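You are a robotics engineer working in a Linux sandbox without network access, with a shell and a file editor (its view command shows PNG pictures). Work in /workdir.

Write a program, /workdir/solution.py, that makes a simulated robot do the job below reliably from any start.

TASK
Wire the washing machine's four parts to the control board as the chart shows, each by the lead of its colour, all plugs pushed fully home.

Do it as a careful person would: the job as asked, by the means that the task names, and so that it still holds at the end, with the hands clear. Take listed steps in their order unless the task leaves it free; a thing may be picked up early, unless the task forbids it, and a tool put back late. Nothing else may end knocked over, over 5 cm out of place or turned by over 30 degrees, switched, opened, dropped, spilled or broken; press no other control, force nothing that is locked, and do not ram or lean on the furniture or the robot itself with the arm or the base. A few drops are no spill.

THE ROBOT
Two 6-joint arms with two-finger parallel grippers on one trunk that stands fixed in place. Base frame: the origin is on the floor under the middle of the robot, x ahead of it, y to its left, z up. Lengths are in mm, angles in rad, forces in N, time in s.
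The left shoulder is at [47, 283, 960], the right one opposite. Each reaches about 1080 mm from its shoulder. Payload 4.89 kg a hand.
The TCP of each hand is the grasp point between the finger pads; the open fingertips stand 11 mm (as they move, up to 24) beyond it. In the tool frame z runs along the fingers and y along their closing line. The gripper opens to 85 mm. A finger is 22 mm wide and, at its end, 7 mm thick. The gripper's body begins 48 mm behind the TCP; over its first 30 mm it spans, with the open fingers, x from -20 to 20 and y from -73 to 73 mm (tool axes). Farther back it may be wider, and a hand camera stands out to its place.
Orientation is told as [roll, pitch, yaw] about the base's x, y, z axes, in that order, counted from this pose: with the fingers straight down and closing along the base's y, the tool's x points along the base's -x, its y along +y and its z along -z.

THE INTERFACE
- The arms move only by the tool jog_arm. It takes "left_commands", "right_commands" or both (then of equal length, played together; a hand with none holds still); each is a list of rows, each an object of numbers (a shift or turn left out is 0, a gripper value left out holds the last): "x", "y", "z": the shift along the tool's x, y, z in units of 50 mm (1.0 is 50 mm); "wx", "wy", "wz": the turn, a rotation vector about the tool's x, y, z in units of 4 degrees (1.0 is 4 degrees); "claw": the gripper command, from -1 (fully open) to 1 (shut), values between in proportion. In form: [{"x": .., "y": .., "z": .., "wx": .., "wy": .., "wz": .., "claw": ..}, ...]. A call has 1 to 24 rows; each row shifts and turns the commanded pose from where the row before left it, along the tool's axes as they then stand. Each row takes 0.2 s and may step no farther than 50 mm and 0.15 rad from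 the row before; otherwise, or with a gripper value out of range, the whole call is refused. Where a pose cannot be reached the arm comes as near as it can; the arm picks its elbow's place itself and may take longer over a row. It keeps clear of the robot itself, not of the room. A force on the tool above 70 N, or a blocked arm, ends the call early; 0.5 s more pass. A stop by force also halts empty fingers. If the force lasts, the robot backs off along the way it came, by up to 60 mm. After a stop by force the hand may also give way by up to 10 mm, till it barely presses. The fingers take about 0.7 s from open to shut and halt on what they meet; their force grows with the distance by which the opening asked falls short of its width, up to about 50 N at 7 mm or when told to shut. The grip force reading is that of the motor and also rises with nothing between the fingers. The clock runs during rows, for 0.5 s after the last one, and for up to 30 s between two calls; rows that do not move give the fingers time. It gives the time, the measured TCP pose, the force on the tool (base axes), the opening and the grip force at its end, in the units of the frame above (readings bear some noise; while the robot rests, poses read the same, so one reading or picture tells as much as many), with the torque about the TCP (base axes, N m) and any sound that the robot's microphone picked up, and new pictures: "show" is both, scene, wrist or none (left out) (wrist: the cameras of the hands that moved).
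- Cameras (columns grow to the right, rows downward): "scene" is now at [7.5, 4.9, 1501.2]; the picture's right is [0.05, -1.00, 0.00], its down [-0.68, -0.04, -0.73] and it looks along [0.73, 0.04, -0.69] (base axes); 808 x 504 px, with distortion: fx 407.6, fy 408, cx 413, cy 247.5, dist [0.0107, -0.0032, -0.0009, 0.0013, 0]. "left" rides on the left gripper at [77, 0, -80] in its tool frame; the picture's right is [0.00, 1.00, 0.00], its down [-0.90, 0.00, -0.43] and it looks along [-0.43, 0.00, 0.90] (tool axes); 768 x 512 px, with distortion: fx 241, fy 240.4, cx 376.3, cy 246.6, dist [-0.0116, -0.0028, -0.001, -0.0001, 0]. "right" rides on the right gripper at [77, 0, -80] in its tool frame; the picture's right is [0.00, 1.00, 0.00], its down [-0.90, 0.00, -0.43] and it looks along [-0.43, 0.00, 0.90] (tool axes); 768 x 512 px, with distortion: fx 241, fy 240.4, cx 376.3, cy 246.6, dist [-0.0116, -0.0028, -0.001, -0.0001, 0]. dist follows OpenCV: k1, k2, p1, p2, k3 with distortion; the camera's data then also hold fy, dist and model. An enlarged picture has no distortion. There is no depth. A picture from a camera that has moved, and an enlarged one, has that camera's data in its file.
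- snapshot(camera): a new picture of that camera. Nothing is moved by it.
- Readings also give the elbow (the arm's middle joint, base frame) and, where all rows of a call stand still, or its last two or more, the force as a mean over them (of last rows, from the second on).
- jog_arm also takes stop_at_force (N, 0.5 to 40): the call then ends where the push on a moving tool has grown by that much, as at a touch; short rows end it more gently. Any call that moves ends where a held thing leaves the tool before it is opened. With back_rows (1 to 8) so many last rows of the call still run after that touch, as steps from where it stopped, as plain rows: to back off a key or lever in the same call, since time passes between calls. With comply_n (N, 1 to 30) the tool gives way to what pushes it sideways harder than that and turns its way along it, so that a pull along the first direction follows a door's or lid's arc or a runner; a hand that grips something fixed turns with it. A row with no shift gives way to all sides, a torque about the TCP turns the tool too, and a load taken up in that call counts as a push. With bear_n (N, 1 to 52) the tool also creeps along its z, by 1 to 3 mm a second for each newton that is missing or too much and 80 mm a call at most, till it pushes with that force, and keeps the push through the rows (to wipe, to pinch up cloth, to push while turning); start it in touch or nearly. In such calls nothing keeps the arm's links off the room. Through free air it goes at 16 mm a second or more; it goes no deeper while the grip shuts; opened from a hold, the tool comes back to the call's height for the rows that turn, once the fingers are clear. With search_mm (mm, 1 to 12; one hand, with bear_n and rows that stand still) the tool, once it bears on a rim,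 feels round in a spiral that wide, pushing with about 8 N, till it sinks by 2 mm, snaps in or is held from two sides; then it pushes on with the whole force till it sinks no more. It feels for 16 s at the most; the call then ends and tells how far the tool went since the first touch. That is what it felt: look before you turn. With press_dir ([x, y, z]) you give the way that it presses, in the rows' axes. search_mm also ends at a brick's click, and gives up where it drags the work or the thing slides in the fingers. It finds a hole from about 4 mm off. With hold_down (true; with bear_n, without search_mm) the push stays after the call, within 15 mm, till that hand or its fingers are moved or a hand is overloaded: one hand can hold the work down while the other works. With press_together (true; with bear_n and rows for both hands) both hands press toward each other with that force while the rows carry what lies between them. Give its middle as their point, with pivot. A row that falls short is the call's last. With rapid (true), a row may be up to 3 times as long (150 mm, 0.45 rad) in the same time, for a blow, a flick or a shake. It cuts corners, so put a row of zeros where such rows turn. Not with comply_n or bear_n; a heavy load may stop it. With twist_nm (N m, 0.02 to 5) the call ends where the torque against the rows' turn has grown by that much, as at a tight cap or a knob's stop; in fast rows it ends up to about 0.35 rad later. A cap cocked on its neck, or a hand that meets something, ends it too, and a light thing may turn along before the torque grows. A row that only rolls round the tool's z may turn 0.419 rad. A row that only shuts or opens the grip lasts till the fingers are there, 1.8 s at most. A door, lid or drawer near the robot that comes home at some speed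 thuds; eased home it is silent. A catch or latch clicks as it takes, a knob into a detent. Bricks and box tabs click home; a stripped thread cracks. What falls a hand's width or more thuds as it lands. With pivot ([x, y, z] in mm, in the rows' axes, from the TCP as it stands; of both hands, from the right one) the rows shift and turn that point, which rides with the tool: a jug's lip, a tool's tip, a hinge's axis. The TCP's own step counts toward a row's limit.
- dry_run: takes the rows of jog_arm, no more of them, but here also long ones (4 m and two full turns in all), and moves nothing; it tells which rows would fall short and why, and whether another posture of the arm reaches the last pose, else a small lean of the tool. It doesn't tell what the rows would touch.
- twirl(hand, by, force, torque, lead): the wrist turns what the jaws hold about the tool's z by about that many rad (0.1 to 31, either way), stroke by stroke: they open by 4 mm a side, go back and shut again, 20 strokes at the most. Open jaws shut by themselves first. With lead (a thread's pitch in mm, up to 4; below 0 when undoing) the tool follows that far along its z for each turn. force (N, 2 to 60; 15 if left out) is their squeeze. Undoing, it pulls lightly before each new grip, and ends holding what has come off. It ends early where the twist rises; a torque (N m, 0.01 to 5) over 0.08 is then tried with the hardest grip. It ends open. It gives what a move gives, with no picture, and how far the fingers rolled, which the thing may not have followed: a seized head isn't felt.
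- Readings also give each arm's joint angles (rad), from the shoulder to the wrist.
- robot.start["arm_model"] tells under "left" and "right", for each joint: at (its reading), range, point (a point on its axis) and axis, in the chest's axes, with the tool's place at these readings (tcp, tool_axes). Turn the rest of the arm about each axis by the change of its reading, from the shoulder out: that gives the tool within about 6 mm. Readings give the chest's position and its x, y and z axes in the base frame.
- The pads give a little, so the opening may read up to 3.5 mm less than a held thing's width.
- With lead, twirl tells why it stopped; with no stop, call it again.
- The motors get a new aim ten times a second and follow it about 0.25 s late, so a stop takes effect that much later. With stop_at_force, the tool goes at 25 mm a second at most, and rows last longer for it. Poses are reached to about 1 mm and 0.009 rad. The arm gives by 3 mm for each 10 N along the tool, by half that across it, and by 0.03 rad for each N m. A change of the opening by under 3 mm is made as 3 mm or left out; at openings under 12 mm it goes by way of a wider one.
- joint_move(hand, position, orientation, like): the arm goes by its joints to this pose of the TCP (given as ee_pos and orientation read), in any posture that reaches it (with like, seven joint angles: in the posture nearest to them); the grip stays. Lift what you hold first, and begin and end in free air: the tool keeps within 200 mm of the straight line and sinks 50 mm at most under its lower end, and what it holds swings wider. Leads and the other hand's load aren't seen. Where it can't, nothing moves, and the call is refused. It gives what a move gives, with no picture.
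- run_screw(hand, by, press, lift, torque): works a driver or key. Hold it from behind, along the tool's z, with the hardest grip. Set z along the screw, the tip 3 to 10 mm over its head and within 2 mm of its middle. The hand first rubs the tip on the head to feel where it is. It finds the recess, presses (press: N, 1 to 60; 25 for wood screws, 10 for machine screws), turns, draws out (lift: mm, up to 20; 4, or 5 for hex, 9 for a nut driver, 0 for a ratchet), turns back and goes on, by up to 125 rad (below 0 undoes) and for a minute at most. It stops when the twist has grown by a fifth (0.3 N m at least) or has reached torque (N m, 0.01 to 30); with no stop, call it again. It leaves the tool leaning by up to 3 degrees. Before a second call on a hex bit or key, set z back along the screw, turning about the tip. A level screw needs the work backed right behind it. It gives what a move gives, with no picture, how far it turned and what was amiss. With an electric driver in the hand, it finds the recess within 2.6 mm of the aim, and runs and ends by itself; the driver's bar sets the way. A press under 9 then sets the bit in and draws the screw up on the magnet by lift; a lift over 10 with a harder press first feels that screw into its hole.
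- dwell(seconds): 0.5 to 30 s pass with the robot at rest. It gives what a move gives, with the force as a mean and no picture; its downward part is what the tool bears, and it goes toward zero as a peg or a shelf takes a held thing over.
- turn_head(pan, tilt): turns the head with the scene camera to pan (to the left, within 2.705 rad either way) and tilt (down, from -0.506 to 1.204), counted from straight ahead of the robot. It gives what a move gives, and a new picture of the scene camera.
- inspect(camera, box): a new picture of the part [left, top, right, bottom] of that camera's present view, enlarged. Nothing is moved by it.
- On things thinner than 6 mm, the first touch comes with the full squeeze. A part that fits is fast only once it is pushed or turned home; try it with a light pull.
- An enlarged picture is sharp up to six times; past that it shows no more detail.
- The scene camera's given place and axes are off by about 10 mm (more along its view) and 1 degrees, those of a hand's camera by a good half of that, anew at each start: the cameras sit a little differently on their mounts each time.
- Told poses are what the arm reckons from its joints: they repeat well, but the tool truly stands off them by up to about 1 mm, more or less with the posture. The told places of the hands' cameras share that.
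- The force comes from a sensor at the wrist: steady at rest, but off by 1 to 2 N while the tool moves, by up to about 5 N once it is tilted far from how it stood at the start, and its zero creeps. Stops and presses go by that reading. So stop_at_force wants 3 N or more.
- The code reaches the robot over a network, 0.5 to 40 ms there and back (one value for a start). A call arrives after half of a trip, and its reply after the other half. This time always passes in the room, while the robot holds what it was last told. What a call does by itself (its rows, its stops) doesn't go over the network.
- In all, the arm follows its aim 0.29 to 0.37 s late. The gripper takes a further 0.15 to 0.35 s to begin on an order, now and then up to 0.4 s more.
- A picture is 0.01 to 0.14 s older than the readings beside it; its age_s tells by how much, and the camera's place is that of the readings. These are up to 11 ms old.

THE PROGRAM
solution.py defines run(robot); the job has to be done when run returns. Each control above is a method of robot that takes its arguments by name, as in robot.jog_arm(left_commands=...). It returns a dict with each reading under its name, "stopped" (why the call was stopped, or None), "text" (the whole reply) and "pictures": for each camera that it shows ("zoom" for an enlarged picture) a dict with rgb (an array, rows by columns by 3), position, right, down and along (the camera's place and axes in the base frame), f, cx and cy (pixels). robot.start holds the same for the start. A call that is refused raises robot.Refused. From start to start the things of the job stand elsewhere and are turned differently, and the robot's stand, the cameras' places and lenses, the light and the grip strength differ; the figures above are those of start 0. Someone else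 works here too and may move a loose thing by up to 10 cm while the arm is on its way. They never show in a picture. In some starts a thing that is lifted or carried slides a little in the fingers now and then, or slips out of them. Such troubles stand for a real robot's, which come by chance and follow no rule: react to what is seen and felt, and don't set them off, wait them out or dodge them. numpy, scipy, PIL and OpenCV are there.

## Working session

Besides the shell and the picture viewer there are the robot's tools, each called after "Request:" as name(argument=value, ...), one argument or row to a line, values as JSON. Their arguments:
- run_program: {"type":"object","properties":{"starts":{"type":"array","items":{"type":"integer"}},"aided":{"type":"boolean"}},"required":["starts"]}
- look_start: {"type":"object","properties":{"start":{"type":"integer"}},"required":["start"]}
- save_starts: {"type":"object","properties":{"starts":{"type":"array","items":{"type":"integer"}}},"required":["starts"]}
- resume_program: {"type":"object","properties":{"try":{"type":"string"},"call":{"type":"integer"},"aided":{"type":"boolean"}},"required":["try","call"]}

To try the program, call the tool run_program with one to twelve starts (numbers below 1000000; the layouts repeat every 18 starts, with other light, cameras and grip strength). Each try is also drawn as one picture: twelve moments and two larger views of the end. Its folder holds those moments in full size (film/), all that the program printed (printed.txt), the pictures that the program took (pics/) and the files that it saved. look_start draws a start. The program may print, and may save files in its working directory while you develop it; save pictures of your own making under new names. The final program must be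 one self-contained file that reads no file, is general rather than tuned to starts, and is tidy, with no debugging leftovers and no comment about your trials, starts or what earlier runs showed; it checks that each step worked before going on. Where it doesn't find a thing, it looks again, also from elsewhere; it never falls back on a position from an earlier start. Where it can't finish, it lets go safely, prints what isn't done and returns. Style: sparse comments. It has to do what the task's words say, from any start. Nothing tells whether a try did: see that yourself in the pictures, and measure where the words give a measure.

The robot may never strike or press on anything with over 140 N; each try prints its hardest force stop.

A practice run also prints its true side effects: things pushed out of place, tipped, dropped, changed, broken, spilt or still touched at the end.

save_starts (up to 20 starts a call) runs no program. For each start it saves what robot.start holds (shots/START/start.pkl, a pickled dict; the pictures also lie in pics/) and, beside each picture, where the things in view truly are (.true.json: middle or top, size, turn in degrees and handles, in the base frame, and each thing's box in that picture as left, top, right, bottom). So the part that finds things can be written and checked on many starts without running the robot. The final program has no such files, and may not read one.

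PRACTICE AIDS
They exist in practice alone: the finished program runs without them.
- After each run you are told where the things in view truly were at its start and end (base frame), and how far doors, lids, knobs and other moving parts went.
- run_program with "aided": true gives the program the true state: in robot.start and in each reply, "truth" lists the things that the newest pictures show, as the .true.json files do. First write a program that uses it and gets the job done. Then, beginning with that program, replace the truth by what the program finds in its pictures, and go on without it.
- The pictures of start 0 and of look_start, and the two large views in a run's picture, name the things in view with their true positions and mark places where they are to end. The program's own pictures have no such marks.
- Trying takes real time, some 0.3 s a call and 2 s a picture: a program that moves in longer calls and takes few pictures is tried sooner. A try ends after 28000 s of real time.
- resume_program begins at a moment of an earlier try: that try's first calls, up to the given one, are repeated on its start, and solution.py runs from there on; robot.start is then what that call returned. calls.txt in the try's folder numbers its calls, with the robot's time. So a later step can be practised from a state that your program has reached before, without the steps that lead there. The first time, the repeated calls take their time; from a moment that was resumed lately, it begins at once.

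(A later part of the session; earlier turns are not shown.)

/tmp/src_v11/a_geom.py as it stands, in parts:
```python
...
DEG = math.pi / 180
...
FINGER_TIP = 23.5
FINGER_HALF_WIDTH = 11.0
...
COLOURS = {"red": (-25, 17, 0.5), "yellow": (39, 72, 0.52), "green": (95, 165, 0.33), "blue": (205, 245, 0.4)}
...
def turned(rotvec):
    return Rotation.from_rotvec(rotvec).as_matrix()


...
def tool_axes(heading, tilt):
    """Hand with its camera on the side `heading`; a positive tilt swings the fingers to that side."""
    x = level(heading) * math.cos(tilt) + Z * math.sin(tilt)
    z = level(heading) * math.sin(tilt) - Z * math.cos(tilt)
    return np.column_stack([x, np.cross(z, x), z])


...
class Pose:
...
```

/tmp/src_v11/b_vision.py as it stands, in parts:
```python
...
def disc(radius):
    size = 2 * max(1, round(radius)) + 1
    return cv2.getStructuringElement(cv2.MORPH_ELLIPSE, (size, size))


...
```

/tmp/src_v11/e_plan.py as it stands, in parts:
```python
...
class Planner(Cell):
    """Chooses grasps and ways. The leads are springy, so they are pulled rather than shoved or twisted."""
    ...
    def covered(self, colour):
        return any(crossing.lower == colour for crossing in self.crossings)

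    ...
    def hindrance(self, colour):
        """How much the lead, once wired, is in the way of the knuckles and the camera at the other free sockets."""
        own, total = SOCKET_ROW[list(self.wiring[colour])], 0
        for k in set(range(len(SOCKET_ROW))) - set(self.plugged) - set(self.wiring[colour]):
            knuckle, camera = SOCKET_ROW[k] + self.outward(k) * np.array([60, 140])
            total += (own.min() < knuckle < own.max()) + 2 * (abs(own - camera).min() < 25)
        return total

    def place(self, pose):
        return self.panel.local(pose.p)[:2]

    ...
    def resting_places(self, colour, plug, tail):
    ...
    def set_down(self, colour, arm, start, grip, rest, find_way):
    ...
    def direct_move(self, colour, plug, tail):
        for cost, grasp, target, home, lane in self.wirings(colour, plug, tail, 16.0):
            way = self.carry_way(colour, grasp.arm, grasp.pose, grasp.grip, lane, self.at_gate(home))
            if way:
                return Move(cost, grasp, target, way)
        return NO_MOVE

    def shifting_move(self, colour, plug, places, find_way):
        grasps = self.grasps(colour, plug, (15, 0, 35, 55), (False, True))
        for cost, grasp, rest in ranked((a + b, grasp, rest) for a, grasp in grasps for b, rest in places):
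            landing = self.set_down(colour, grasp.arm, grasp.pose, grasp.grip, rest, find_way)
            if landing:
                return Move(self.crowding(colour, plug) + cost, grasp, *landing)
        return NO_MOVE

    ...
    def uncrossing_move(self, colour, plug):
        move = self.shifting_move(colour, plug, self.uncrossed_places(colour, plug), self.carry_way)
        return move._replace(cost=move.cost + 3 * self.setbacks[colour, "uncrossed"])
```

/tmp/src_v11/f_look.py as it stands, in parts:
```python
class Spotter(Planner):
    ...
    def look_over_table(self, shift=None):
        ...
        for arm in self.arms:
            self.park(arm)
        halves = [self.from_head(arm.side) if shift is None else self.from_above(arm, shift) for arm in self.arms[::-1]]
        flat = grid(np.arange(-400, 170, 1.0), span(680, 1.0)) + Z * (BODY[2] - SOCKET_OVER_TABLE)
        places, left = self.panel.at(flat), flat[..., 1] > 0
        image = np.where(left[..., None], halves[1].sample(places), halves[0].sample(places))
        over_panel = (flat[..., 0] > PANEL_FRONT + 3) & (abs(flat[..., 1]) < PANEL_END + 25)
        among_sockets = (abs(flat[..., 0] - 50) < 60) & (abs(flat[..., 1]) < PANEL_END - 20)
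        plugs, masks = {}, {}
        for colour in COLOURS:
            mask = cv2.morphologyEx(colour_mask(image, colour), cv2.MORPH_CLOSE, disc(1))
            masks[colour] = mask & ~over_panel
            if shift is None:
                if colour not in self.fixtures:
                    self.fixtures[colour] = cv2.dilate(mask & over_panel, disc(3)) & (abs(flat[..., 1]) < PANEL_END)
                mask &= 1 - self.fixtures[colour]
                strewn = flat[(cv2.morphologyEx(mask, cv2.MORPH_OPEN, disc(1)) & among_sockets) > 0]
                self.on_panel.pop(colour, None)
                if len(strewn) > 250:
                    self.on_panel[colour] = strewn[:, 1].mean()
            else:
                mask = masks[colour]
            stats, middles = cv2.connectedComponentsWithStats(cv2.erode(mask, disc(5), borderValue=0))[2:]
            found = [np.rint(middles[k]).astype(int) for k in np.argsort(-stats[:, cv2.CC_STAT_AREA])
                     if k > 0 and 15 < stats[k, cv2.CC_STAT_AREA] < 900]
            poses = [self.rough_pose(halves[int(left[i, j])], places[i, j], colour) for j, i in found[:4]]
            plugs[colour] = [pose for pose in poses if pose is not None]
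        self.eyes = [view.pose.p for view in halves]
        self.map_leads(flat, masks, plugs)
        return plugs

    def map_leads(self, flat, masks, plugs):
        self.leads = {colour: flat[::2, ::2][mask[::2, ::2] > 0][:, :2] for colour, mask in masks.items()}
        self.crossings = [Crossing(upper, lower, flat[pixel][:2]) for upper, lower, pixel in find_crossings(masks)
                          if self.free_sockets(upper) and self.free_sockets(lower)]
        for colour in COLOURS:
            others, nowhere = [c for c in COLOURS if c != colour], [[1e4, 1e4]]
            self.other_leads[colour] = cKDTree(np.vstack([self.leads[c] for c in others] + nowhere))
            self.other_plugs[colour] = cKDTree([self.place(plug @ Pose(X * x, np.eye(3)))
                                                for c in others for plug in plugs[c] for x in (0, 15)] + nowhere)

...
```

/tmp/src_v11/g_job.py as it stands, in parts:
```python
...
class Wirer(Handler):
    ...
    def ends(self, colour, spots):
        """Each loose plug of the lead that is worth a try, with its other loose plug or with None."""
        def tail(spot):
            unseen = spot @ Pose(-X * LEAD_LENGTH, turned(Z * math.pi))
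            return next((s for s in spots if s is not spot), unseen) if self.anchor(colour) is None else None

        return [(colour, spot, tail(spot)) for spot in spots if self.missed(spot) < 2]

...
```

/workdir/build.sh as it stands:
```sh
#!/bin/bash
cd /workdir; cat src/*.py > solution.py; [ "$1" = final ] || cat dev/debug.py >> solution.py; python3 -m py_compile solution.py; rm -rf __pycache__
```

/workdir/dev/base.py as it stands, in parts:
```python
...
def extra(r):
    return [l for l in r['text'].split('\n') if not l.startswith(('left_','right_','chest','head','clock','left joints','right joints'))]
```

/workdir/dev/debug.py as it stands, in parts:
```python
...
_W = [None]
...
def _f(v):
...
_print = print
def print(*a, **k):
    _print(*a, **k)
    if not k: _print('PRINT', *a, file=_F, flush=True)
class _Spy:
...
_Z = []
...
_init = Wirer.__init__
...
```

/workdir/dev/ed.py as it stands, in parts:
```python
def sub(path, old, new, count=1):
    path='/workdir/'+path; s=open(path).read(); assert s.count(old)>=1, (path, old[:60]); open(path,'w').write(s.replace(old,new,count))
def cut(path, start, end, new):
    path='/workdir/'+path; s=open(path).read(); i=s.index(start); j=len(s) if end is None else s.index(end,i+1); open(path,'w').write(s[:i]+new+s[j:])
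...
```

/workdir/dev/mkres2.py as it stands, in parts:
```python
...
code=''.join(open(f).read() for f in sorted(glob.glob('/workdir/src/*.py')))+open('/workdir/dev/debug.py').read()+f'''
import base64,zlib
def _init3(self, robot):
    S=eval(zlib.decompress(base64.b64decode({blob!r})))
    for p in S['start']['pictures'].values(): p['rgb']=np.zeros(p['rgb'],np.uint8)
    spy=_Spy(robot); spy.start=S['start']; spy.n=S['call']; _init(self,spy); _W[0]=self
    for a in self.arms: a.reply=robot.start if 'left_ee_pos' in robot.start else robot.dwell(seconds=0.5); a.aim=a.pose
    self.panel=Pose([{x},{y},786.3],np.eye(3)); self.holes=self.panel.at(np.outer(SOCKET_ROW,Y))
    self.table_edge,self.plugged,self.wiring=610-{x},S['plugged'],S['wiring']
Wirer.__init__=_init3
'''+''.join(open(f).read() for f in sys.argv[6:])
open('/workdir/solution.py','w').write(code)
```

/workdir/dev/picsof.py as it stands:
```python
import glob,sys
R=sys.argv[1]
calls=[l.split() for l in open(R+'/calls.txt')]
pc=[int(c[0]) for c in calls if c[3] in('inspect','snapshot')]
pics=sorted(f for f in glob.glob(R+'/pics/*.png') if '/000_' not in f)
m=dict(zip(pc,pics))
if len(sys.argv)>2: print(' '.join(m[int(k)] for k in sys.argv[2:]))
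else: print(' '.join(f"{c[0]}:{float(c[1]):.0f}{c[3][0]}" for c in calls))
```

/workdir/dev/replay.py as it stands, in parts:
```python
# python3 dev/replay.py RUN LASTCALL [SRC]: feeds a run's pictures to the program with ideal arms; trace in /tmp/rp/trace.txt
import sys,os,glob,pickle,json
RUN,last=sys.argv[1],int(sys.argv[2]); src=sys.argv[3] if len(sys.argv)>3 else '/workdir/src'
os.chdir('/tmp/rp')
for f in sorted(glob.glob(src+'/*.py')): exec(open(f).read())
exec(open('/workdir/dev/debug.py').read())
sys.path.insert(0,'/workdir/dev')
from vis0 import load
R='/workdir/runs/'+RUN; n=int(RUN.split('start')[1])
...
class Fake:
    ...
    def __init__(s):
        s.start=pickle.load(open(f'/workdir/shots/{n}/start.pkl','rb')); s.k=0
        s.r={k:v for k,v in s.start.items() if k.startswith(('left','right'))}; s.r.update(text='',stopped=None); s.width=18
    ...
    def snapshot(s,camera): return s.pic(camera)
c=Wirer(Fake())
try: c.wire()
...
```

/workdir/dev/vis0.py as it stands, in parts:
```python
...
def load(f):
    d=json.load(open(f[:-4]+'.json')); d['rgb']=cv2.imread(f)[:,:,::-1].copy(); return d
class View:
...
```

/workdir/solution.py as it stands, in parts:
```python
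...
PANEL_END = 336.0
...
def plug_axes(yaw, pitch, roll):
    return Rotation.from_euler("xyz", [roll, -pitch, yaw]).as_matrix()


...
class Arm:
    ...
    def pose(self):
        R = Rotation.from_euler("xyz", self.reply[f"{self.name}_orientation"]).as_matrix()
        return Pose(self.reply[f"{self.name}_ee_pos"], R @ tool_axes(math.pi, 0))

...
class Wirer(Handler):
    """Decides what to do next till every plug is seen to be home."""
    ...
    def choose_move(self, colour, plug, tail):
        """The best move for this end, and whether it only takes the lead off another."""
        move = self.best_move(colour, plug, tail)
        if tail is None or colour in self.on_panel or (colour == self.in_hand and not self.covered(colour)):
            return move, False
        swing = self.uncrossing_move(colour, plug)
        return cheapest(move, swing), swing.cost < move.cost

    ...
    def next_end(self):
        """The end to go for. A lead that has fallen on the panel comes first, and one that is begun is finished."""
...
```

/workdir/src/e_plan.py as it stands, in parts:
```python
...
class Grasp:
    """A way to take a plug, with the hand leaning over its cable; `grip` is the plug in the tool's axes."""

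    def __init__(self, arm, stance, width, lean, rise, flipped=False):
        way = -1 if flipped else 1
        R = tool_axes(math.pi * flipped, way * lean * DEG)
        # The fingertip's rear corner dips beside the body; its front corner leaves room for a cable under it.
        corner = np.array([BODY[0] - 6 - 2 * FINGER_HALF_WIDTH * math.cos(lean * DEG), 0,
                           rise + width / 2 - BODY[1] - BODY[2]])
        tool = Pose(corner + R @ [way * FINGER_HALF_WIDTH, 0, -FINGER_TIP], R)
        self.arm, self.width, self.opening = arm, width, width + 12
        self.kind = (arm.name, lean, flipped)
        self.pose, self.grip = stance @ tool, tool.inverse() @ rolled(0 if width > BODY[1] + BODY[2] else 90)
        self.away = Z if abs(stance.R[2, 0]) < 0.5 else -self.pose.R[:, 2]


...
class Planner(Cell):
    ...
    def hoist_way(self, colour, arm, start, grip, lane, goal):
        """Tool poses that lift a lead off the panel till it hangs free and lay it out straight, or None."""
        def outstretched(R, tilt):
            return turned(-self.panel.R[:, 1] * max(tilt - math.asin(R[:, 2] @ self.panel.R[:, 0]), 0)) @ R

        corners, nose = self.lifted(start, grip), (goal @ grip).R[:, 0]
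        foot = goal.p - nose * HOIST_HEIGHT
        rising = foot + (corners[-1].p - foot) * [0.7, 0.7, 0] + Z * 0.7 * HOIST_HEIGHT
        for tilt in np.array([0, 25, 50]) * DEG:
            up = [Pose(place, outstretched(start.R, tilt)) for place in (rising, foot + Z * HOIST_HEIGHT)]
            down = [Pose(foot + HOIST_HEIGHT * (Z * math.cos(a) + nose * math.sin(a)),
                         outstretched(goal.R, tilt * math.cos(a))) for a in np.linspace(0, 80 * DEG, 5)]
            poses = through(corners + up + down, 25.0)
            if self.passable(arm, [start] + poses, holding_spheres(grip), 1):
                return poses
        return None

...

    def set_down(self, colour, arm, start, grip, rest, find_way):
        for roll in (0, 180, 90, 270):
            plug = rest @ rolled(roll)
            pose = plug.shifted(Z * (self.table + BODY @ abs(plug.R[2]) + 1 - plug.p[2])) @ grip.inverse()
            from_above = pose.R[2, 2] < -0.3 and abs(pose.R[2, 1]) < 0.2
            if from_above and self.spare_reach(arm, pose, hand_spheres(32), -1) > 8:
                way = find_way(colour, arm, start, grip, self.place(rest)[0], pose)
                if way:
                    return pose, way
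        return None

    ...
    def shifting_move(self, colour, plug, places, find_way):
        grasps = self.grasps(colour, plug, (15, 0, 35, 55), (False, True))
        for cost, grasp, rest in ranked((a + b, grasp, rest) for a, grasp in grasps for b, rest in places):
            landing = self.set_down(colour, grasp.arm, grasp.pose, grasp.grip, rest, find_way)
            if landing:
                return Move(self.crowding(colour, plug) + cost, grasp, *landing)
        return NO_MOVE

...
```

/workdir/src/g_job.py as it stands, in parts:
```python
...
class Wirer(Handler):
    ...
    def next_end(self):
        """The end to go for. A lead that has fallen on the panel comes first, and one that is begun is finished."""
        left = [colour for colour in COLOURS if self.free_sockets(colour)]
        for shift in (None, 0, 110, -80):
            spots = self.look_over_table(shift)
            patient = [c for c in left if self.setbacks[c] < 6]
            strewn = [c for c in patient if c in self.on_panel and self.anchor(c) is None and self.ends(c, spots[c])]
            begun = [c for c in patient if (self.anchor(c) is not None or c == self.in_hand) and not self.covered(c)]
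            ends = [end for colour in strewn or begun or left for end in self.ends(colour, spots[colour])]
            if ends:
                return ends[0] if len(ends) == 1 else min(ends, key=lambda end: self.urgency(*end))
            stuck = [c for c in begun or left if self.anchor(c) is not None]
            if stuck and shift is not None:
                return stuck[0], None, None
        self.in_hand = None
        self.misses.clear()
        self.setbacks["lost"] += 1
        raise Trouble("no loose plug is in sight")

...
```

```bash
cd /workdir; python3 dev/sum.py runs/046_start130 | cut -c1-200; cat >> dev/replay.py <<'EOF'
if os.environ.get('THEN'): exec(open(os.environ['THEN']).read())
EOF
cat > /tmp/then1.py <<'EOF'
def show(c,spots):
    for colour in COLOURS:
        for col,spot,tail in c.ends(colour,spots[colour]):
            d=c.direct_move(col,spot,tail); pl=c.resting_places(col,spot,tail)
            s=c.shifting_move(col,spot,pl,c.carry_way); u=c.uncrossing_move(col,spot)
            _print(col,_f(spot),'direct',_f(d),'shift',_f(s),'unx',_f(u),'hind',c.hindrance(col),c.covered(col))
show(c,SP[0])
EOF
sed -i 's/^c=Wirer(Fake())/SP=[None]; _lot=Spotter.look_over_table\ndef _lot2(s,*a): SP[0]=_lot(s,*a); return SP[0]\nSpotter.look_over_table=_lot2\nc=Wirer(Fake())/' dev/replay.py
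THEN=/tmp/then1.py python3 dev/replay.py 047_start184 38; echo; THEN=/tmp/then1.py python3 dev/replay.py 047_start184 60
```

```text
== runs/046_start130 PRINT all four leads are wired
@38 r (-86,-83,8|100,0,-0)0.72 8.7 l0w18 (-100,280,8|95,-0,0) la0.79 o18.0
@60 r (-78,-62,8|-89,0,0)0.74 5.4 r46w18 3 la0.88 o18.0 mg0.84 STOP@78 b20 STOP@79(it sank and bears again, or is held from) e-8 b30 b38 b36 <snap> BACK [ 0.4  0.1 23.8] open 7.5
@94 r (-103,296,10|110,-12,-1)0.70 6.7 l58w18 0 la0.82 o18.0 mg0.86 e-7 b30 <snap>
@120 g (-127,-31,8|-90,0,1)0.70 9.8 r15w18 (-100,-320,8|-88,-0,0) la0.77 o18.0 STOP@135
@140 g (-127,26,9|103,-8,0)0.71 10.6 l40w18 5 la0.73 o18.0 mg0.82 e-7 b30 <snap>
@167 g (-74,-337,8|-106,-1,1)0.70 3.4 r46w18 7 la0.83 o18.0 mg0.86 STOP@185 b20 <snap> STOP@186(it sank and bears again, or is held from) e-12 b30
@195 b (-135,-10,8|-123,0,-0)0.75 6.9 l15w18 (-130,-120,8|-119,-0,0) la0.79 o18.0
@217 b (-130,-120,8|-117,0,0)0.74 6.8 r52w18 4 la0.86 o18.0 mg0.86 e-8 b30 <snap>
@244 b (-54,244,11|96,-17,1)0.66 2.2 l52w18 1 la0.84 o18.0 mg0.88 e-7True[0.4, -1.6] b30 <snap>
@270 y (-169,-134,8|105,0,-0)0.75 2.4 r15w18 (-160,120,8|97,-0,0) la0.84 o18.0
@291 y (-160,121,8|100,0,-0)0.73 0.7 l58w18 2 la0.81 o18.0 mg0.86 e-7 b30 <snap>
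@319 y (-102,-193,8|-118,0,0)0.75 0.5 r46w18 6 la0.89 o18.0 STOP@332(the held thing left the tool; the comman) !! the plug has slipped out of the fingers
@337 y (-95,-186,8|-111,-0,-0)0.76 1.4 r52w18 6 la0.78 o18.0 tip4 mg0.63 e-7 b30 <snap> STOP@360 g0:-0.31,0.05 g1:-0.10,0.30 g2:-0.02,0.05 g3:-0.16,0.05 g4:0.09,0.50 g5:-0.16,0.10 g6:-0.12,0.05 g7:0.5
red (-24,-426,7|-76,1,0) direct Move(inf None None) shift Move(11.1 r15w18 (-160,-480,8|-97,-0,0)) unx Move(inf None None) hind 2 False
red (-86,-84,7|101,0,-0) direct Move(13.7 r52w18 3) shift Move(4.2 l0w18 (-130,400,8|95,-0,0)) unx Move(inf None None) hind 2 False
yellow (-81,-470,8|-72,1,0) direct Move(inf None None) shift Move(12.7 r15w18 (-130,-360,8|-77,-0,0)) unx Move(inf None None) hind 7 False
yellow (-170,-135,7|105,0,-0) direct Move(13.3 r58w18 6) shift Move(2.6 r15w18 (-100,120,8|91,-0,0)) unx Move(inf None None) hind 7 False
green (-127,316,8|91,-0,0) direct Move(inf None None) shift Move(7.0 l15w18 (-160,320,8|96,-0,0)) unx Move(inf None None) hind 2 False
green (-127,-32,7|-89,-0,-0) direct Move(6.9 r52w18 7) shift Move(5.4 r15w18 (-100,-320,8|-87,-0,0)) unx Move(inf None None) hind 2 False
blue (-35,445,7|70,0,0) direct Move(inf None None) shift Move(8.9 l15w18 (-100,480,8|81,-0,0)) unx Move(inf None None) hind 2 True
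blue (-161,120,8|-111,0,-0) direct Move(9.0 l58w18 1) shift Move(5.0 l15w18 (-160,-80,8|-102,-0,0)) unx Move(inf None None) hind 2 True

red (-127,402,8|98,-0,0) direct Move(7.9 l58w18 0) shift Move(7.9 l15w18 (-100,400,8|93,-0,0)) unx Move(1.0 l15w18 (-14,377,8|62,-0,0)) hind 2 False
red (-104,58,8|-89,0,-0) direct Move(15.0 l36fw18 3) shift Move(5.6 l15w18 (-160,-0,8|-98,-0,0)) unx Move(inf None None) hind 2 False
yellow (-81,-470,8|-71,1,0) direct Move(inf None None) shift Move(12.7 r15w18 (-100,-320,8|-66,-0,0)) unx Move(inf None None) hind 7 False
yellow (-170,-135,8|104,-0,-0) direct Move(13.0 r58w18 6) shift Move(3.4 r15w18 (-160,40,8|98,-0,0)) unx Move(inf None None) hind 7 False
green (-127,316,8|92,-0,-0) direct Move(inf None None) shift Move(7.6 l15w18 (-160,320,8|97,-0,0)) unx Move(inf None None) hind 2 True
green (-127,-32,7|-90,-0,-0) direct Move(7.0 r52w18 7) shift Move(5.9 r15w18 (-160,-360,8|-92,-0,0)) unx Move(inf None None) hind 2 True
blue (-35,445,8|69,-0,0) direct Move(inf None None) shift Move(9.4 l15w18 (-100,480,8|81,-0,0)) unx Move(inf None None) hind 2 True
blue (-162,120,7|-111,-0,-0) direct Move(9.0 l58w18 1) shift Move(5.9 l15w18 (-100,-200,8|-94,-0,0)) unx Move(inf None None) hind 2 True
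```

```bash
cd /workdir; python3 - <<'EOF'
import pickle,glob,numpy as np
for n in range(18):
    d=pickle.load(open(f'dev/cells/{n}.pkl','rb')); print(n,np.round(d['panel'][0]),round(np.degrees(np.arctan2(d['panel'][1][1,0],d['panel'][1][0,0])),1),d['edge'],end=' | ')
EOF
echo; grep -n "on_panel" src/*.py dev/debug.py
```

```text
0 [839.  40. 787.] 0.1 -230.0 | 1 [ 891. -111.  786.] -0.1 -233.0 | 2 [ 840. -111.  787.] 0.0 -232.0 | 3 [890.  39. 787.] 0.1 -232.0 | 4 [841. -10. 786.] -0.1 -232.0 | 5 [840. -61. 787.] -0.1 -230.0 | 6 [890. -61. 787.] -0.1 -231.0 | 7 [840. -10. 787.] -0.1 -232.0 | 8 [841. -11. 785.] -0.3 -232.0 | 9 [840. -11. 786.] -0.1 -231.0 | 10 [890. -12. 787.] -0.0 -232.0 | 11 [840. -10. 787.] 0.0 -230.0 | 12 [840.  -9. 786.] -0.0 -232.0 | 13 [840. -11. 786.] -0.0 -231.0 | 14 [842. -60. 786.] -0.1 -232.0 | 15 [841. -10. 786.] -0.1 -231.0 | 16 [841.  90. 787.] -0.2 -231.0 | 17 [840. -11. 786.] 0.0 -232.0 | 
src/e_plan.py:86:        self.on_panel, self.prospects = {}, {}
src/e_plan.py:150:        on_panel = np.clip(min(u - PANEL_FRONT + 45, PANEL_END + 45 - abs(v)) / 12, 0, 3)
src/e_plan.py:151:        return self.crowding(colour, plug) + on_panel + max(0, self.table_edge + 65 - u) / 12
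src/e_plan.py:320:        found, foot = [], self.on_panel.get(colour, self.place(plug)[1])
src/e_plan.py:347:        if tail is not None and colour in self.on_panel:
src/f_look.py:56:                self.on_panel.pop(colour, None)
src/f_look.py:58:                    self.on_panel[colour] = strewn[:, 1].mean()
src/g_job.py:228:        if tail is None or colour in self.on_panel or (colour == self.in_hand and not self.covered(colour)):
src/g_job.py:245:            strewn = [c for c in patient if c in self.on_panel and self.anchor(c) is None and self.ends(c, spots[c])]
src/g_job.py:274:        self.in_hand = None if uncrossing or (tail is not None and colour in self.on_panel) else colour
dev/debug.py:72:    return ' '.join(c[0] + ':' + ''.join(_f(p) for p in ps) for c, ps in r.items() if ps) + ' X ' + ' '.join(f'{a[0]}/{b[0]}{p}' for a, b, p in s.crossings) + f' P {[(c[0], round(v)) for c, v in s.on_panel.items() if s.free_sockets(c)]}'
dev/debug.py:105:        m = bm(*b); _log(_f(m[0]._replace(cost=m[0].cost))[:-1] + (' UNCROSS' if m[1] else ' HOIST' if b[2] is not None and b[0] in self.on_panel else '') + ')'); return m
```

```bash
cd /workdir; python3 - <<'EOF'
exec(open('dev/ed.py').read())
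import re
for p in (P,F,G,'dev/debug.py'):
    s=open('/workdir/'+p).read(); s=s.replace('self.on_panel','self.astray').replace('s.on_panel','s.astray'); open('/workdir/'+p,'w').write(s)
sub(P,'''    def set_down(self, colour, arm, start, grip, rest, find_way):
''','''    def set_down(self, colour, arm, start, grip, rest, find_way):
        if self.place(rest)[0] < self.table_edge + 30:
            return None
''')
sub(P,'''    """A way to take a plug, with the hand leaning over its cable; `grip` is the plug in the tool's axes."""

    def __init__(self, arm, stance, width, lean, rise, flipped=False):
        way = -1 if flipped else 1
        R = tool_axes(math.pi * flipped, way * lean * DEG)
''','''    """A way to take a plug; the hand leans over its cable, or over its nose if `lean` is below 0.

    `grip` is the plug in the tool's axes.
    """

    def __init__(self, arm, stance, width, lean, rise, flipped=False):
        way = -1 if flipped else 1
        R = tool_axes(math.pi * flipped, way * abs(lean) * DEG)
''')
sub(P,'''        tool = Pose(corner + R @ [way * FINGER_HALF_WIDTH, 0, -FINGER_TIP], R)
''','''        mirror = Pose(np.zeros(3), turned(Z * math.pi * (lean < 0)))
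        tool = mirror @ Pose(corner + R @ [way * FINGER_HALF_WIDTH, 0, -FINGER_TIP], R)
''')
sub(P,'''        grasps = self.grasps(colour, plug, (15, 0, 35, 55), (False, True))
''','''        nose_up = plug.R[2, 0] > 0.6
        grasps = self.grasps(colour, plug, (-45, -55, -35, 0) if nose_up else (15, 0, 35, 55), (False, True))
''')
sub(P,'''        """Tool poses that lift a lead off the panel till it hangs free and lay it out straight, or None."""''',
'''        """Tool poses that lift a lead till it hangs free and lay it out straight, or None."""''')
sub(F,'''        plugs, masks = {}, {}
        for colour in COLOURS:
''','''        beyond_edge = flat[..., 0] < self.table_edge - 15
        plugs, masks = {}, {}
        for colour in COLOURS:
''')
sub(F,'''                strewn = flat[(cv2.morphologyEx(mask, cv2.MORPH_OPEN, disc(1)) & among_sockets) > 0]
                self.astray.pop(colour, None)
                if len(strewn) > 250:
                    self.astray[colour] = strewn[:, 1].mean()
            else:
''','''            else:
''')
sub(F,'''            plugs[colour] = [pose for pose in poses if pose is not None]
''','''            plugs[colour] = [pose for pose in poses if pose is not None]
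            if shift is None:
                on_table = sum(self.place(plug)[0] > self.table_edge for plug in plugs[colour])
                amiss = among_sockets | (beyond_edge & (on_table < 2))
                self.note_astray(colour, flat[(cv2.morphologyEx(mask, cv2.MORPH_OPEN, disc(1)) & amiss) > 0])
''')
sub(F,'''    def map_leads(self''','''    def note_astray(self, colour, points):
        """Notes where along the row a lead lies among the sockets or hangs over the table's edge."""
        self.astray.pop(colour, None)
        if len(points) > 250:
            self.astray[colour] = points[:, 1].mean()

    def map_leads(self''')
sub(G,'''The end to go for. A lead that has fallen on the panel comes first, and one that is begun is finished.''','''The end to go for. A lead that has gone astray comes first, and one that is begun is finished.''')
EOF
sed -n 35,80p src/f_look.py; for k in 99 157; do THEN=/tmp/none.py; echo > /tmp/none.py; done; cat > /tmp/then2.py <<'EOF'
_print(c.astray)
EOF
cat > /tmp/then3.py <<'EOF'
# old decisions up to here, new planner on this picture
ns={}
for f in sorted(glob.glob('/workdir/src/*.py')): exec(open(f).read(),ns)
n2=ns['Wirer'](Fake()); 
for k in ('mounts','balances','holes','table_edge','plugged','wiring','fixtures'): setattr(n2,k,getattr(c,k))
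n2.panel=ns['Pose'](c.panel.p,c.panel.R); n2.park=lambda a:None
pickle.dump(dict(mounts=c.mounts,balances=c.balances,holes=c.holes,table_edge=c.table_edge,wiring=c.wiring,fixtures=c.fixtures,panel=(c.panel.p,c.panel.R)),open('/tmp/rp/state184.pkl','wb'))
EOF
THEN=/tmp/then3.py python3 dev/replay.py 047_start184 38 /tmp/src_v11 2>&1 | tail -3
```

```text
        return view

    def look_over_table(self, shift=None):
        """Rough poses of the loose plugs by colour, from the head or, with a shift, from the hands."""
        for arm in self.arms:
            self.park(arm)
        halves = [self.from_head(arm.side) if shift is None else self.from_above(arm, shift) for arm in self.arms[::-1]]
        flat = grid(np.arange(-400, 170, 1.0), span(680, 1.0)) + Z * (BODY[2] - SOCKET_OVER_TABLE)
        places, left = self.panel.at(flat), flat[..., 1] > 0
        image = np.where(left[..., None], halves[1].sample(places), halves[0].sample(places))
        over_panel = (flat[..., 0] > PANEL_FRONT + 3) & (abs(flat[..., 1]) < PANEL_END + 25)
        among_sockets = (abs(flat[..., 0] - 50) < 60) & (abs(flat[..., 1]) < PANEL_END - 20)
        beyond_edge = flat[..., 0] < self.table_edge - 15
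        plugs, masks = {}, {}
        for colour in COLOURS:
            mask = cv2.morphologyEx(colour_mask(image, colour), cv2.MORPH_CLOSE, disc(1))
            masks[colour] = mask & ~over_panel
            if shift is None:
                if colour not in self.fixtures:
                    self.fixtures[colour] = cv2.dilate(mask & over_panel, disc(3)) & (abs(flat[..., 1]) < PANEL_END)
                mask &= 1 - self.fixtures[colour]
            else:
                mask = masks[colour]
            stats, middles = cv2.connectedComponentsWithStats(cv2.erode(mask, disc(5), borderValue=0))[2:]
            found = [np.rint(middles[k]).astype(int) for k in np.argsort(-stats[:, cv2.CC_STAT_AREA])
                     if k > 0 and 15 < stats[k, cv2.CC_STAT_AREA] < 900]
            poses = [self.rough_pose(halves[int(left[i, j])], places[i, j], colour) for j, i in found[:4]]
            plugs[colour] = [pose for pose in poses if pose is not None]
            if shift is None:
                on_table = sum(self.place(plug)[0] > self.table_edge for plug in plugs[colour])
                amiss = among_sockets | (beyond_edge & (on_table < 2))
                self.note_astray(colour, flat[(cv2.morphologyEx(mask, cv2.MORPH_OPEN, disc(1)) & amiss) > 0])
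        self.eyes = [view.pose.p for view in halves]
        self.map_leads(flat, masks, plugs)
        return plugs

    def note_astray(self, colour, points):
        """Notes where along the row a lead lies among the sockets or hangs over the table's edge."""
        self.astray.pop(colour, None)
        if len(points) > 250:
            self.astray[colour] = points[:, 1].mean()

    def map_leads(self, flat, masks, plugs):
        self.leads = {colour: flat[::2, ::2][mask[::2, ::2] > 0][:, :2] for colour, mask in masks.items()}
        self.crossings = [Crossing(upper, lower, flat[pixel][:2]) for upper, lower, pixel in find_crossings(masks)
                          if self.free_sockets(upper) and self.free_sockets(lower)]
  File "<string>", line 46, in g
  File "<string>", line 72, in _over
AttributeError: 'Wirer' object has no attribute 'astray'
```

```bash
cd /workdir; python3 - <<'EOF'
exec(open('dev/ed.py').read())
sub(F,'''        among_sockets = (abs(flat[..., 0] - 50) < 60) & (abs(flat[..., 1]) < PANEL_END - 20)
        beyond_edge = flat[..., 0] < self.table_edge - 15
''','')
cut(F,'''            if shift is None:
                if colour not in''','''            stats, middles''','''            if shift is None and colour not in self.fixtures:
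                self.fixtures[colour] = cv2.dilate(mask & over_panel, disc(3)) & (abs(flat[..., 1]) < PANEL_END)
            mask = mask & (1 - self.fixtures[colour]) if shift is None else masks[colour]
''')
cut(F,'''                on_table = sum(''','''        self.eyes =''','''                self.note_astray(colour, flat[cv2.morphologyEx(mask, cv2.MORPH_OPEN, disc(1)) > 0], plugs[colour])
''')
cut(F,'''    def note_astray''','''    def map_leads''','''    def note_astray(self, colour, points, plugs):
        """Notes where along the row a lead lies among the sockets or hangs over the table's edge."""
        u, v, _ = points.T
        lacks_end = sum(self.place(plug)[0] > self.table_edge for plug in plugs) < 2
        amiss = ((abs(u - 50) < 60) & (abs(v) < PANEL_END - 20)) | (lacks_end & (u < self.table_edge - 15))
        self.astray.pop(colour, None)
        if amiss.sum() > 250:
            self.astray[colour] = v[amiss].mean()

''')
sub('dev/replay.py',"exec(open('/workdir/dev/debug.py').read())\n","exec(open('/workdir/dev/debug.py').read())\nif 'astray' not in open(src+'/e_plan.py').read(): Planner.astray=property(lambda s:s.on_panel)\n")
EOF
cat > /tmp/then3.py <<'EOF'
pickle.dump(dict(mounts=c.mounts,balances=c.balances,holes=c.holes,table_edge=c.table_edge,wiring=c.wiring,fixtures=c.fixtures,panel=(c.panel.p,c.panel.R)),open(f'/tmp/rp/state{n}.pkl','wb'))
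EOF
THEN=/tmp/then3.py python3 dev/replay.py 047_start184 38 /tmp/src_v11 2>&1 | tail -3
cat > dev/mkres3.py <<'EOF'
# python3 dev/mkres3.py START PLUGGED CALL [extra.py]: resume with the state that dev/replay.py saved in /tmp/rp/stateSTART.pkl
import sys,pickle,base64,zlib,glob,cv2,numpy as np
n,plugged,call=int(sys.argv[1]),eval(sys.argv[2]),int(sys.argv[3])
st=pickle.load(open(f'/workdir/shots/{n}/start.pkl','rb')); K=pickle.load(open(f'/tmp/rp/state{n}.pkl','rb'))
for k,p in st['pictures'].items(): p['rgb']=p['rgb'].shape
def plain(v): return v.tolist() if isinstance(v,(np.ndarray,np.generic)) else {k:plain(x) for k,x in v.items()} if isinstance(v,dict) else v
S=dict(start=plain(st),mounts=plain(K['mounts']),bal=plain(K['balances']),panel=[plain(v) for v in K['panel']],holes=plain(K['holes']),edge=float(K['table_edge']),
       plugged={k:c for c,ks in K['wiring'].items() for k in ks if k in plugged},wiring=K['wiring'],call=call,fixtures={k:cv2.imencode('.png',m)[1].tobytes() for k,m in K['fixtures'].items()})
blob=base64.b64encode(zlib.compress(repr(S).encode())).decode()
code=''.join(open(f).read() for f in sorted(glob.glob('/workdir/src/*.py')))+open('/workdir/dev/debug.py').read()+f'''
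import base64,zlib
def _init3(self, robot):
    S=eval(zlib.decompress(base64.b64decode({blob!r})))
    for p in S['start']['pictures'].values(): p['rgb']=np.zeros(p['rgb'],np.uint8)
    spy=_Spy(robot); spy.start=S['start']; spy.n=S['call']; _init(self,spy); _W[0]=self
    for a in self.arms: a.reply=robot.start if 'left_ee_pos' in robot.start else robot.dwell(seconds=0.5); a.aim=a.pose
    self.mounts.update({{k:np.array(v) for k,v in S['mounts'].items()}}); self.balances.update({{k:np.array(v) for k,v in S['bal'].items()}})
    self.panel,self.holes,self.table_edge,self.plugged,self.wiring=Pose(*S['panel']),np.array(S['holes']),S['edge'],S['plugged'],S['wiring']
    self.fixtures={{k:cv2.imdecode(np.frombuffer(b,np.uint8),0) for k,b in S['fixtures'].items()}}
Wirer.__init__=_init3
'''+''.join(open(f).read() for f in sys.argv[4:])
open('/workdir/solution.py','w').write(code)
EOF
cat > /tmp/off184.py <<'EOF'
import sys,glob,pickle,subprocess
for f in sorted(glob.glob('/workdir/src/*.py')): exec(open(f).read())
import os; os.chdir('/tmp/rp'); exec(open('/workdir/dev/debug.py').read())
sys.path.insert(0,'/workdir/dev')
from vis0 import load
class Fk:
    start=pickle.load(open('/workdir/shots/184/start.pkl','rb')); Refused=KeyboardInterrupt
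K=pickle.load(open('/tmp/rp/state184.pkl','rb'))
for calls,plug in (((78,79),None),((98,99),(-114,290,13,25,-15,90)),((118,119),(-188,345,11,20,6,90)),((156,157),(-228,426,20,18,76,72))):
    c=Wirer(Fk()); c.__dict__.update(K); c.panel=Pose(*K['panel']); c.park=lambda a:None
    fs=subprocess.check_output(['python3','/workdir/dev/picsof.py','/workdir/runs/047_start184',*map(str,calls)]).decode().split()
    it=itertools.cycle([View(load(f),c.mounts['scene'],c.balances['scene']) for f in fs]); c.zoom=lambda *a:next(it); _Z[:]=[next(it),next(it)]
    if plug is None: c.in_hand='red'; c.setbacks['red','shifted']=2
    col,spot,tail=c.next_end(); _print(calls,c.astray,col,_f(spot),_f(tail),_f(c.choose_move(col,spot,tail)))
    if plug:
        P_=c.panel@Pose([plug[0],plug[1],plug[2]-47],plug_axes(*np.radians(plug[3:]))); m=c.choose_move(col,P_,tail); _print('   ',_f(m), m[0].grasp and m[0].grasp.pose.R[:,2])
EOF
python3 /tmp/off184.py
```

```text
(78, 79) {} yellow (-169,-135,8|104,0,-0) (-81,-470,8|-72,1,0) (Move(13.6 r15w18 (-100,120,8|90,-0,0)), False)
(98, 99) {'red': np.float64(204.8265306122449)} red (-109,291,8|22,-0,-1) (-430,158,10|-158,0,1) (Move(5.2 l15fw18 (-115,-175,8|-90,-0,0)), False)
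    (Move(5.6 l15fw15 (-115,-175,10|-90,-0,90)), False) [ 0. -0. -1.]
(118, 119) {'red': np.float64(292.1217257318952)} red (-184,347,7|28,0,-0) (-490,182,5|-152,-0,0) (Move(1.2 l15fw18 (-155,-88,8|-90,-0,0)), False)
    (Move(1.1 l15fw15 (-155,-88,10|-90,-0,90)), False) [ 0.3  0.1 -0.9]
(156, 157) {'red': np.float64(368.236802413273)} red (-218,432,8|21,0,-0) (-543,307,7|-159,-0,0) (Move(3.4 l15fw18 (-155,-12,8|-90,-0,0)), False)
    (Move(3.2 l-45w15 (-155,-12,10|-90,-0,90)), False) [ 0.5 -0.1 -0.8]
```

```bash
cd /workdir; cat > /tmp/x_red.py <<'EOF'

_undone = Wirer.undone
Wirer.undone = lambda self: [c for c in _undone(self) if c == 'red']
EOF
python3 dev/mkres3.py 184 "()" 155 /tmp/x_red.py
```

```text
(no output)
```

Request:
resume_program(
  try="047_start184",
  call=155,
)

```text
start 184: the program ran to its end; ended at 717 s after 120 calls; force stops 0; side effects: none; picture: runs/049_start184/film.png
truly, at the start (base frame, mm): red lead middle [784.0, -266.0, 743.0]; red plug middle [753.0, -92.0, 747.0], turned 10.0 degrees; red plug middle [816.0, -439.0, 747.0], turned -170.0 degrees; blue lead middle [741.0, 272.0, 743.0]; blue plug middle [805.0, 437.0, 747.0], turned -21.0 degrees; blue plug middle [677.0, 108.0, 747.0], turned 159.0 degrees; yellow lead middle [715.0, -313.0, 743.0]; yellow plug middle [670.0, -142.0, 747.0], turned 15.0 degrees; yellow plug middle [760.0, -484.0, 747.0], turned -165.0 degrees; green lead middle [712.0, 131.0, 744.0]; green plug middle [712.0, 308.0, 748.0], turned -1.0 degrees; green plug middle [712.0, -45.0, 747.0], turned 180.0 degrees
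truly, at the end (base frame, mm): red lead middle [866.0, 133.0, 846.0]; red plug middle [841.0, 13.0, 796.0], turned 0.0 degrees; red plug middle [840.0, 264.0, 796.0], turned 0.0 degrees; blue lead middle [736.0, 265.0, 743.0]; blue plug middle [800.0, 423.0, 747.0], turned -12.0 degrees; blue plug middle [668.0, 107.0, 747.0], turned 162.0 degrees; yellow lead middle [715.0, -313.0, 743.0]; yellow plug middle [670.0, -142.0, 747.0], turned 15.0 degrees; yellow plug middle [760.0, -484.0, 747.0], turned -165.0 degrees; green lead middle [723.0, 130.0, 743.0]; green plug middle [722.0, 306.0, 747.0], turned 6.0 degrees; green plug middle [716.0, -46.0, 747.0], turned 179.0 degrees
all four leads are wired
```

```bash
cd /workdir; python3 dev/sum.py runs/049_start184 | cut -c1-220; python3 dev/mkres3.py 184 "()" 97 /tmp/x_red.py
```

```text
== runs/049_start184 PRINT all four leads are wired
@157 r (-228,426,21|17,76,72)0.71 3.3 l-45w15 (-155,-12,10|-90,-0,90) HOIST la0.87 o15.4 STOP@173
@178 b (-162,120,8|-110,0,0)0.73 3.5 l15w18 (-76,109,8|-82,-0,0) UNCROSS la0.79 o17.9
@197 b (-75,107,9|-76,-1,-0)0.68 5.1 l15w18 (-173,125,8|-108,-0,0) UNCROSS la0.82 o17.9 STOP@211
@216 r (-165,310,9|142,-6,-0)0.75 9.3 l58w18 0 la0.83 o17.9 mg0.84 e-8 b30 <snap>
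@243 r (-112,39,8|-154,1,0)0.71 9.0 l40w18 3 la0.85 o18.2 mg0.86 STOP@261 b20 STOP@262(it sank and bears again, or is held from) e-8 b30 b38 b36 <snap> BACK [ 0.7 -1.2 25.2] open 7.7 !! all four leads are wired
```

View /workdir/runs/049_start184/film.png

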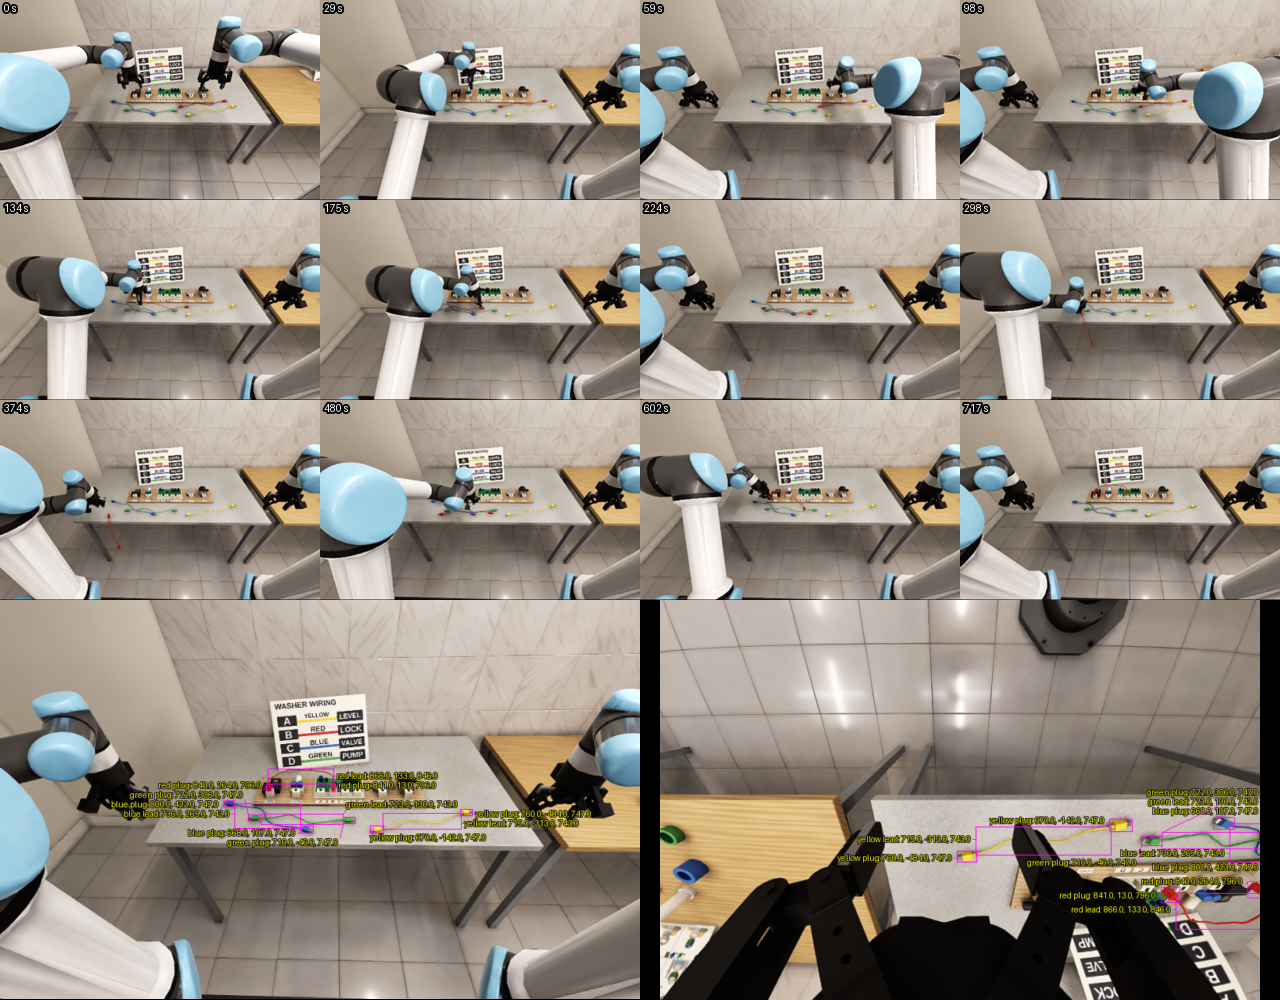

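Request:
resume_program(
  try="047_start184",
  call=97,
)

```text
start 184: the program ran to its end; ended at 482 s after 77 calls; force stops 0; side effects: none; picture: runs/050_start184/film.png
truly, at the start (base frame, mm): red lead middle [784.0, -266.0, 743.0]; red plug middle [753.0, -92.0, 747.0], turned 10.0 degrees; red plug middle [816.0, -439.0, 747.0], turned -170.0 degrees; blue lead middle [741.0, 272.0, 743.0]; blue plug middle [805.0, 437.0, 747.0], turned -21.0 degrees; blue plug middle [677.0, 108.0, 747.0], turned 159.0 degrees; yellow lead middle [715.0, -313.0, 743.0]; yellow plug middle [670.0, -142.0, 747.0], turned 15.0 degrees; yellow plug middle [760.0, -484.0, 747.0], turned -165.0 degrees; green lead middle [712.0, 131.0, 744.0]; green plug middle [712.0, 308.0, 748.0], turned -1.0 degrees; green plug middle [712.0, -45.0, 747.0], turned 180.0 degrees
truly, at the end (base frame, mm): red lead middle [865.0, 134.0, 849.0]; red plug middle [840.0, 14.0, 796.0], turned 0.0 degrees; red plug middle [840.0, 264.0, 796.0], turned -1.0 degrees; blue lead middle [741.0, 272.0, 743.0]; blue plug middle [805.0, 437.0, 747.0], turned -21.0 degrees; blue plug middle [677.0, 108.0, 747.0], turned 159.0 degrees; yellow lead middle [715.0, -313.0, 743.0]; yellow plug middle [670.0, -142.0, 747.0], turned 15.0 degrees; yellow plug middle [760.0, -484.0, 747.0], turned -165.0 degrees; green lead middle [713.0, 130.0, 744.0]; green plug middle [708.0, 304.0, 748.0], turned 4.0 degrees; green plug middle [712.0, -45.0, 747.0], turned 180.0 degrees
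all four leads are wired
```

```bash
cd /workdir; python3 dev/sum.py runs/050_start184 | cut -c1-220; ./build.sh final; python3 /tmp/lint.py; awk 'length>120' solution.py; ./build.sh; cp -r src /tmp/src_v12
```

```text
== runs/050_start184 PRINT all four leads are wired
@99 r (-114,290,13|25,-15,90)0.71 5.7 l15fw15 (-115,-175,10|-90,-0,90) HOIST la0.79 o15.4 STOP@115
@121 r (-100,139,8|114,0,0)0.70 9.7 l34w18 0 la0.87 o18.2 mg0.82 e-8 b30 <snap>
@147 r (-85,2,8|-132,-0,0)0.72 7.9 l40w18 3 la0.87 o17.9 mg0.87 e-6 b30 <snap> !! all four leads are wired
unused misses {'normals'}
unused hoist_way {'colour', 'lane'}
never used run
never used __matmul__
attrs unused set()
self attrs undefined {'DIRECTIONS'}
```

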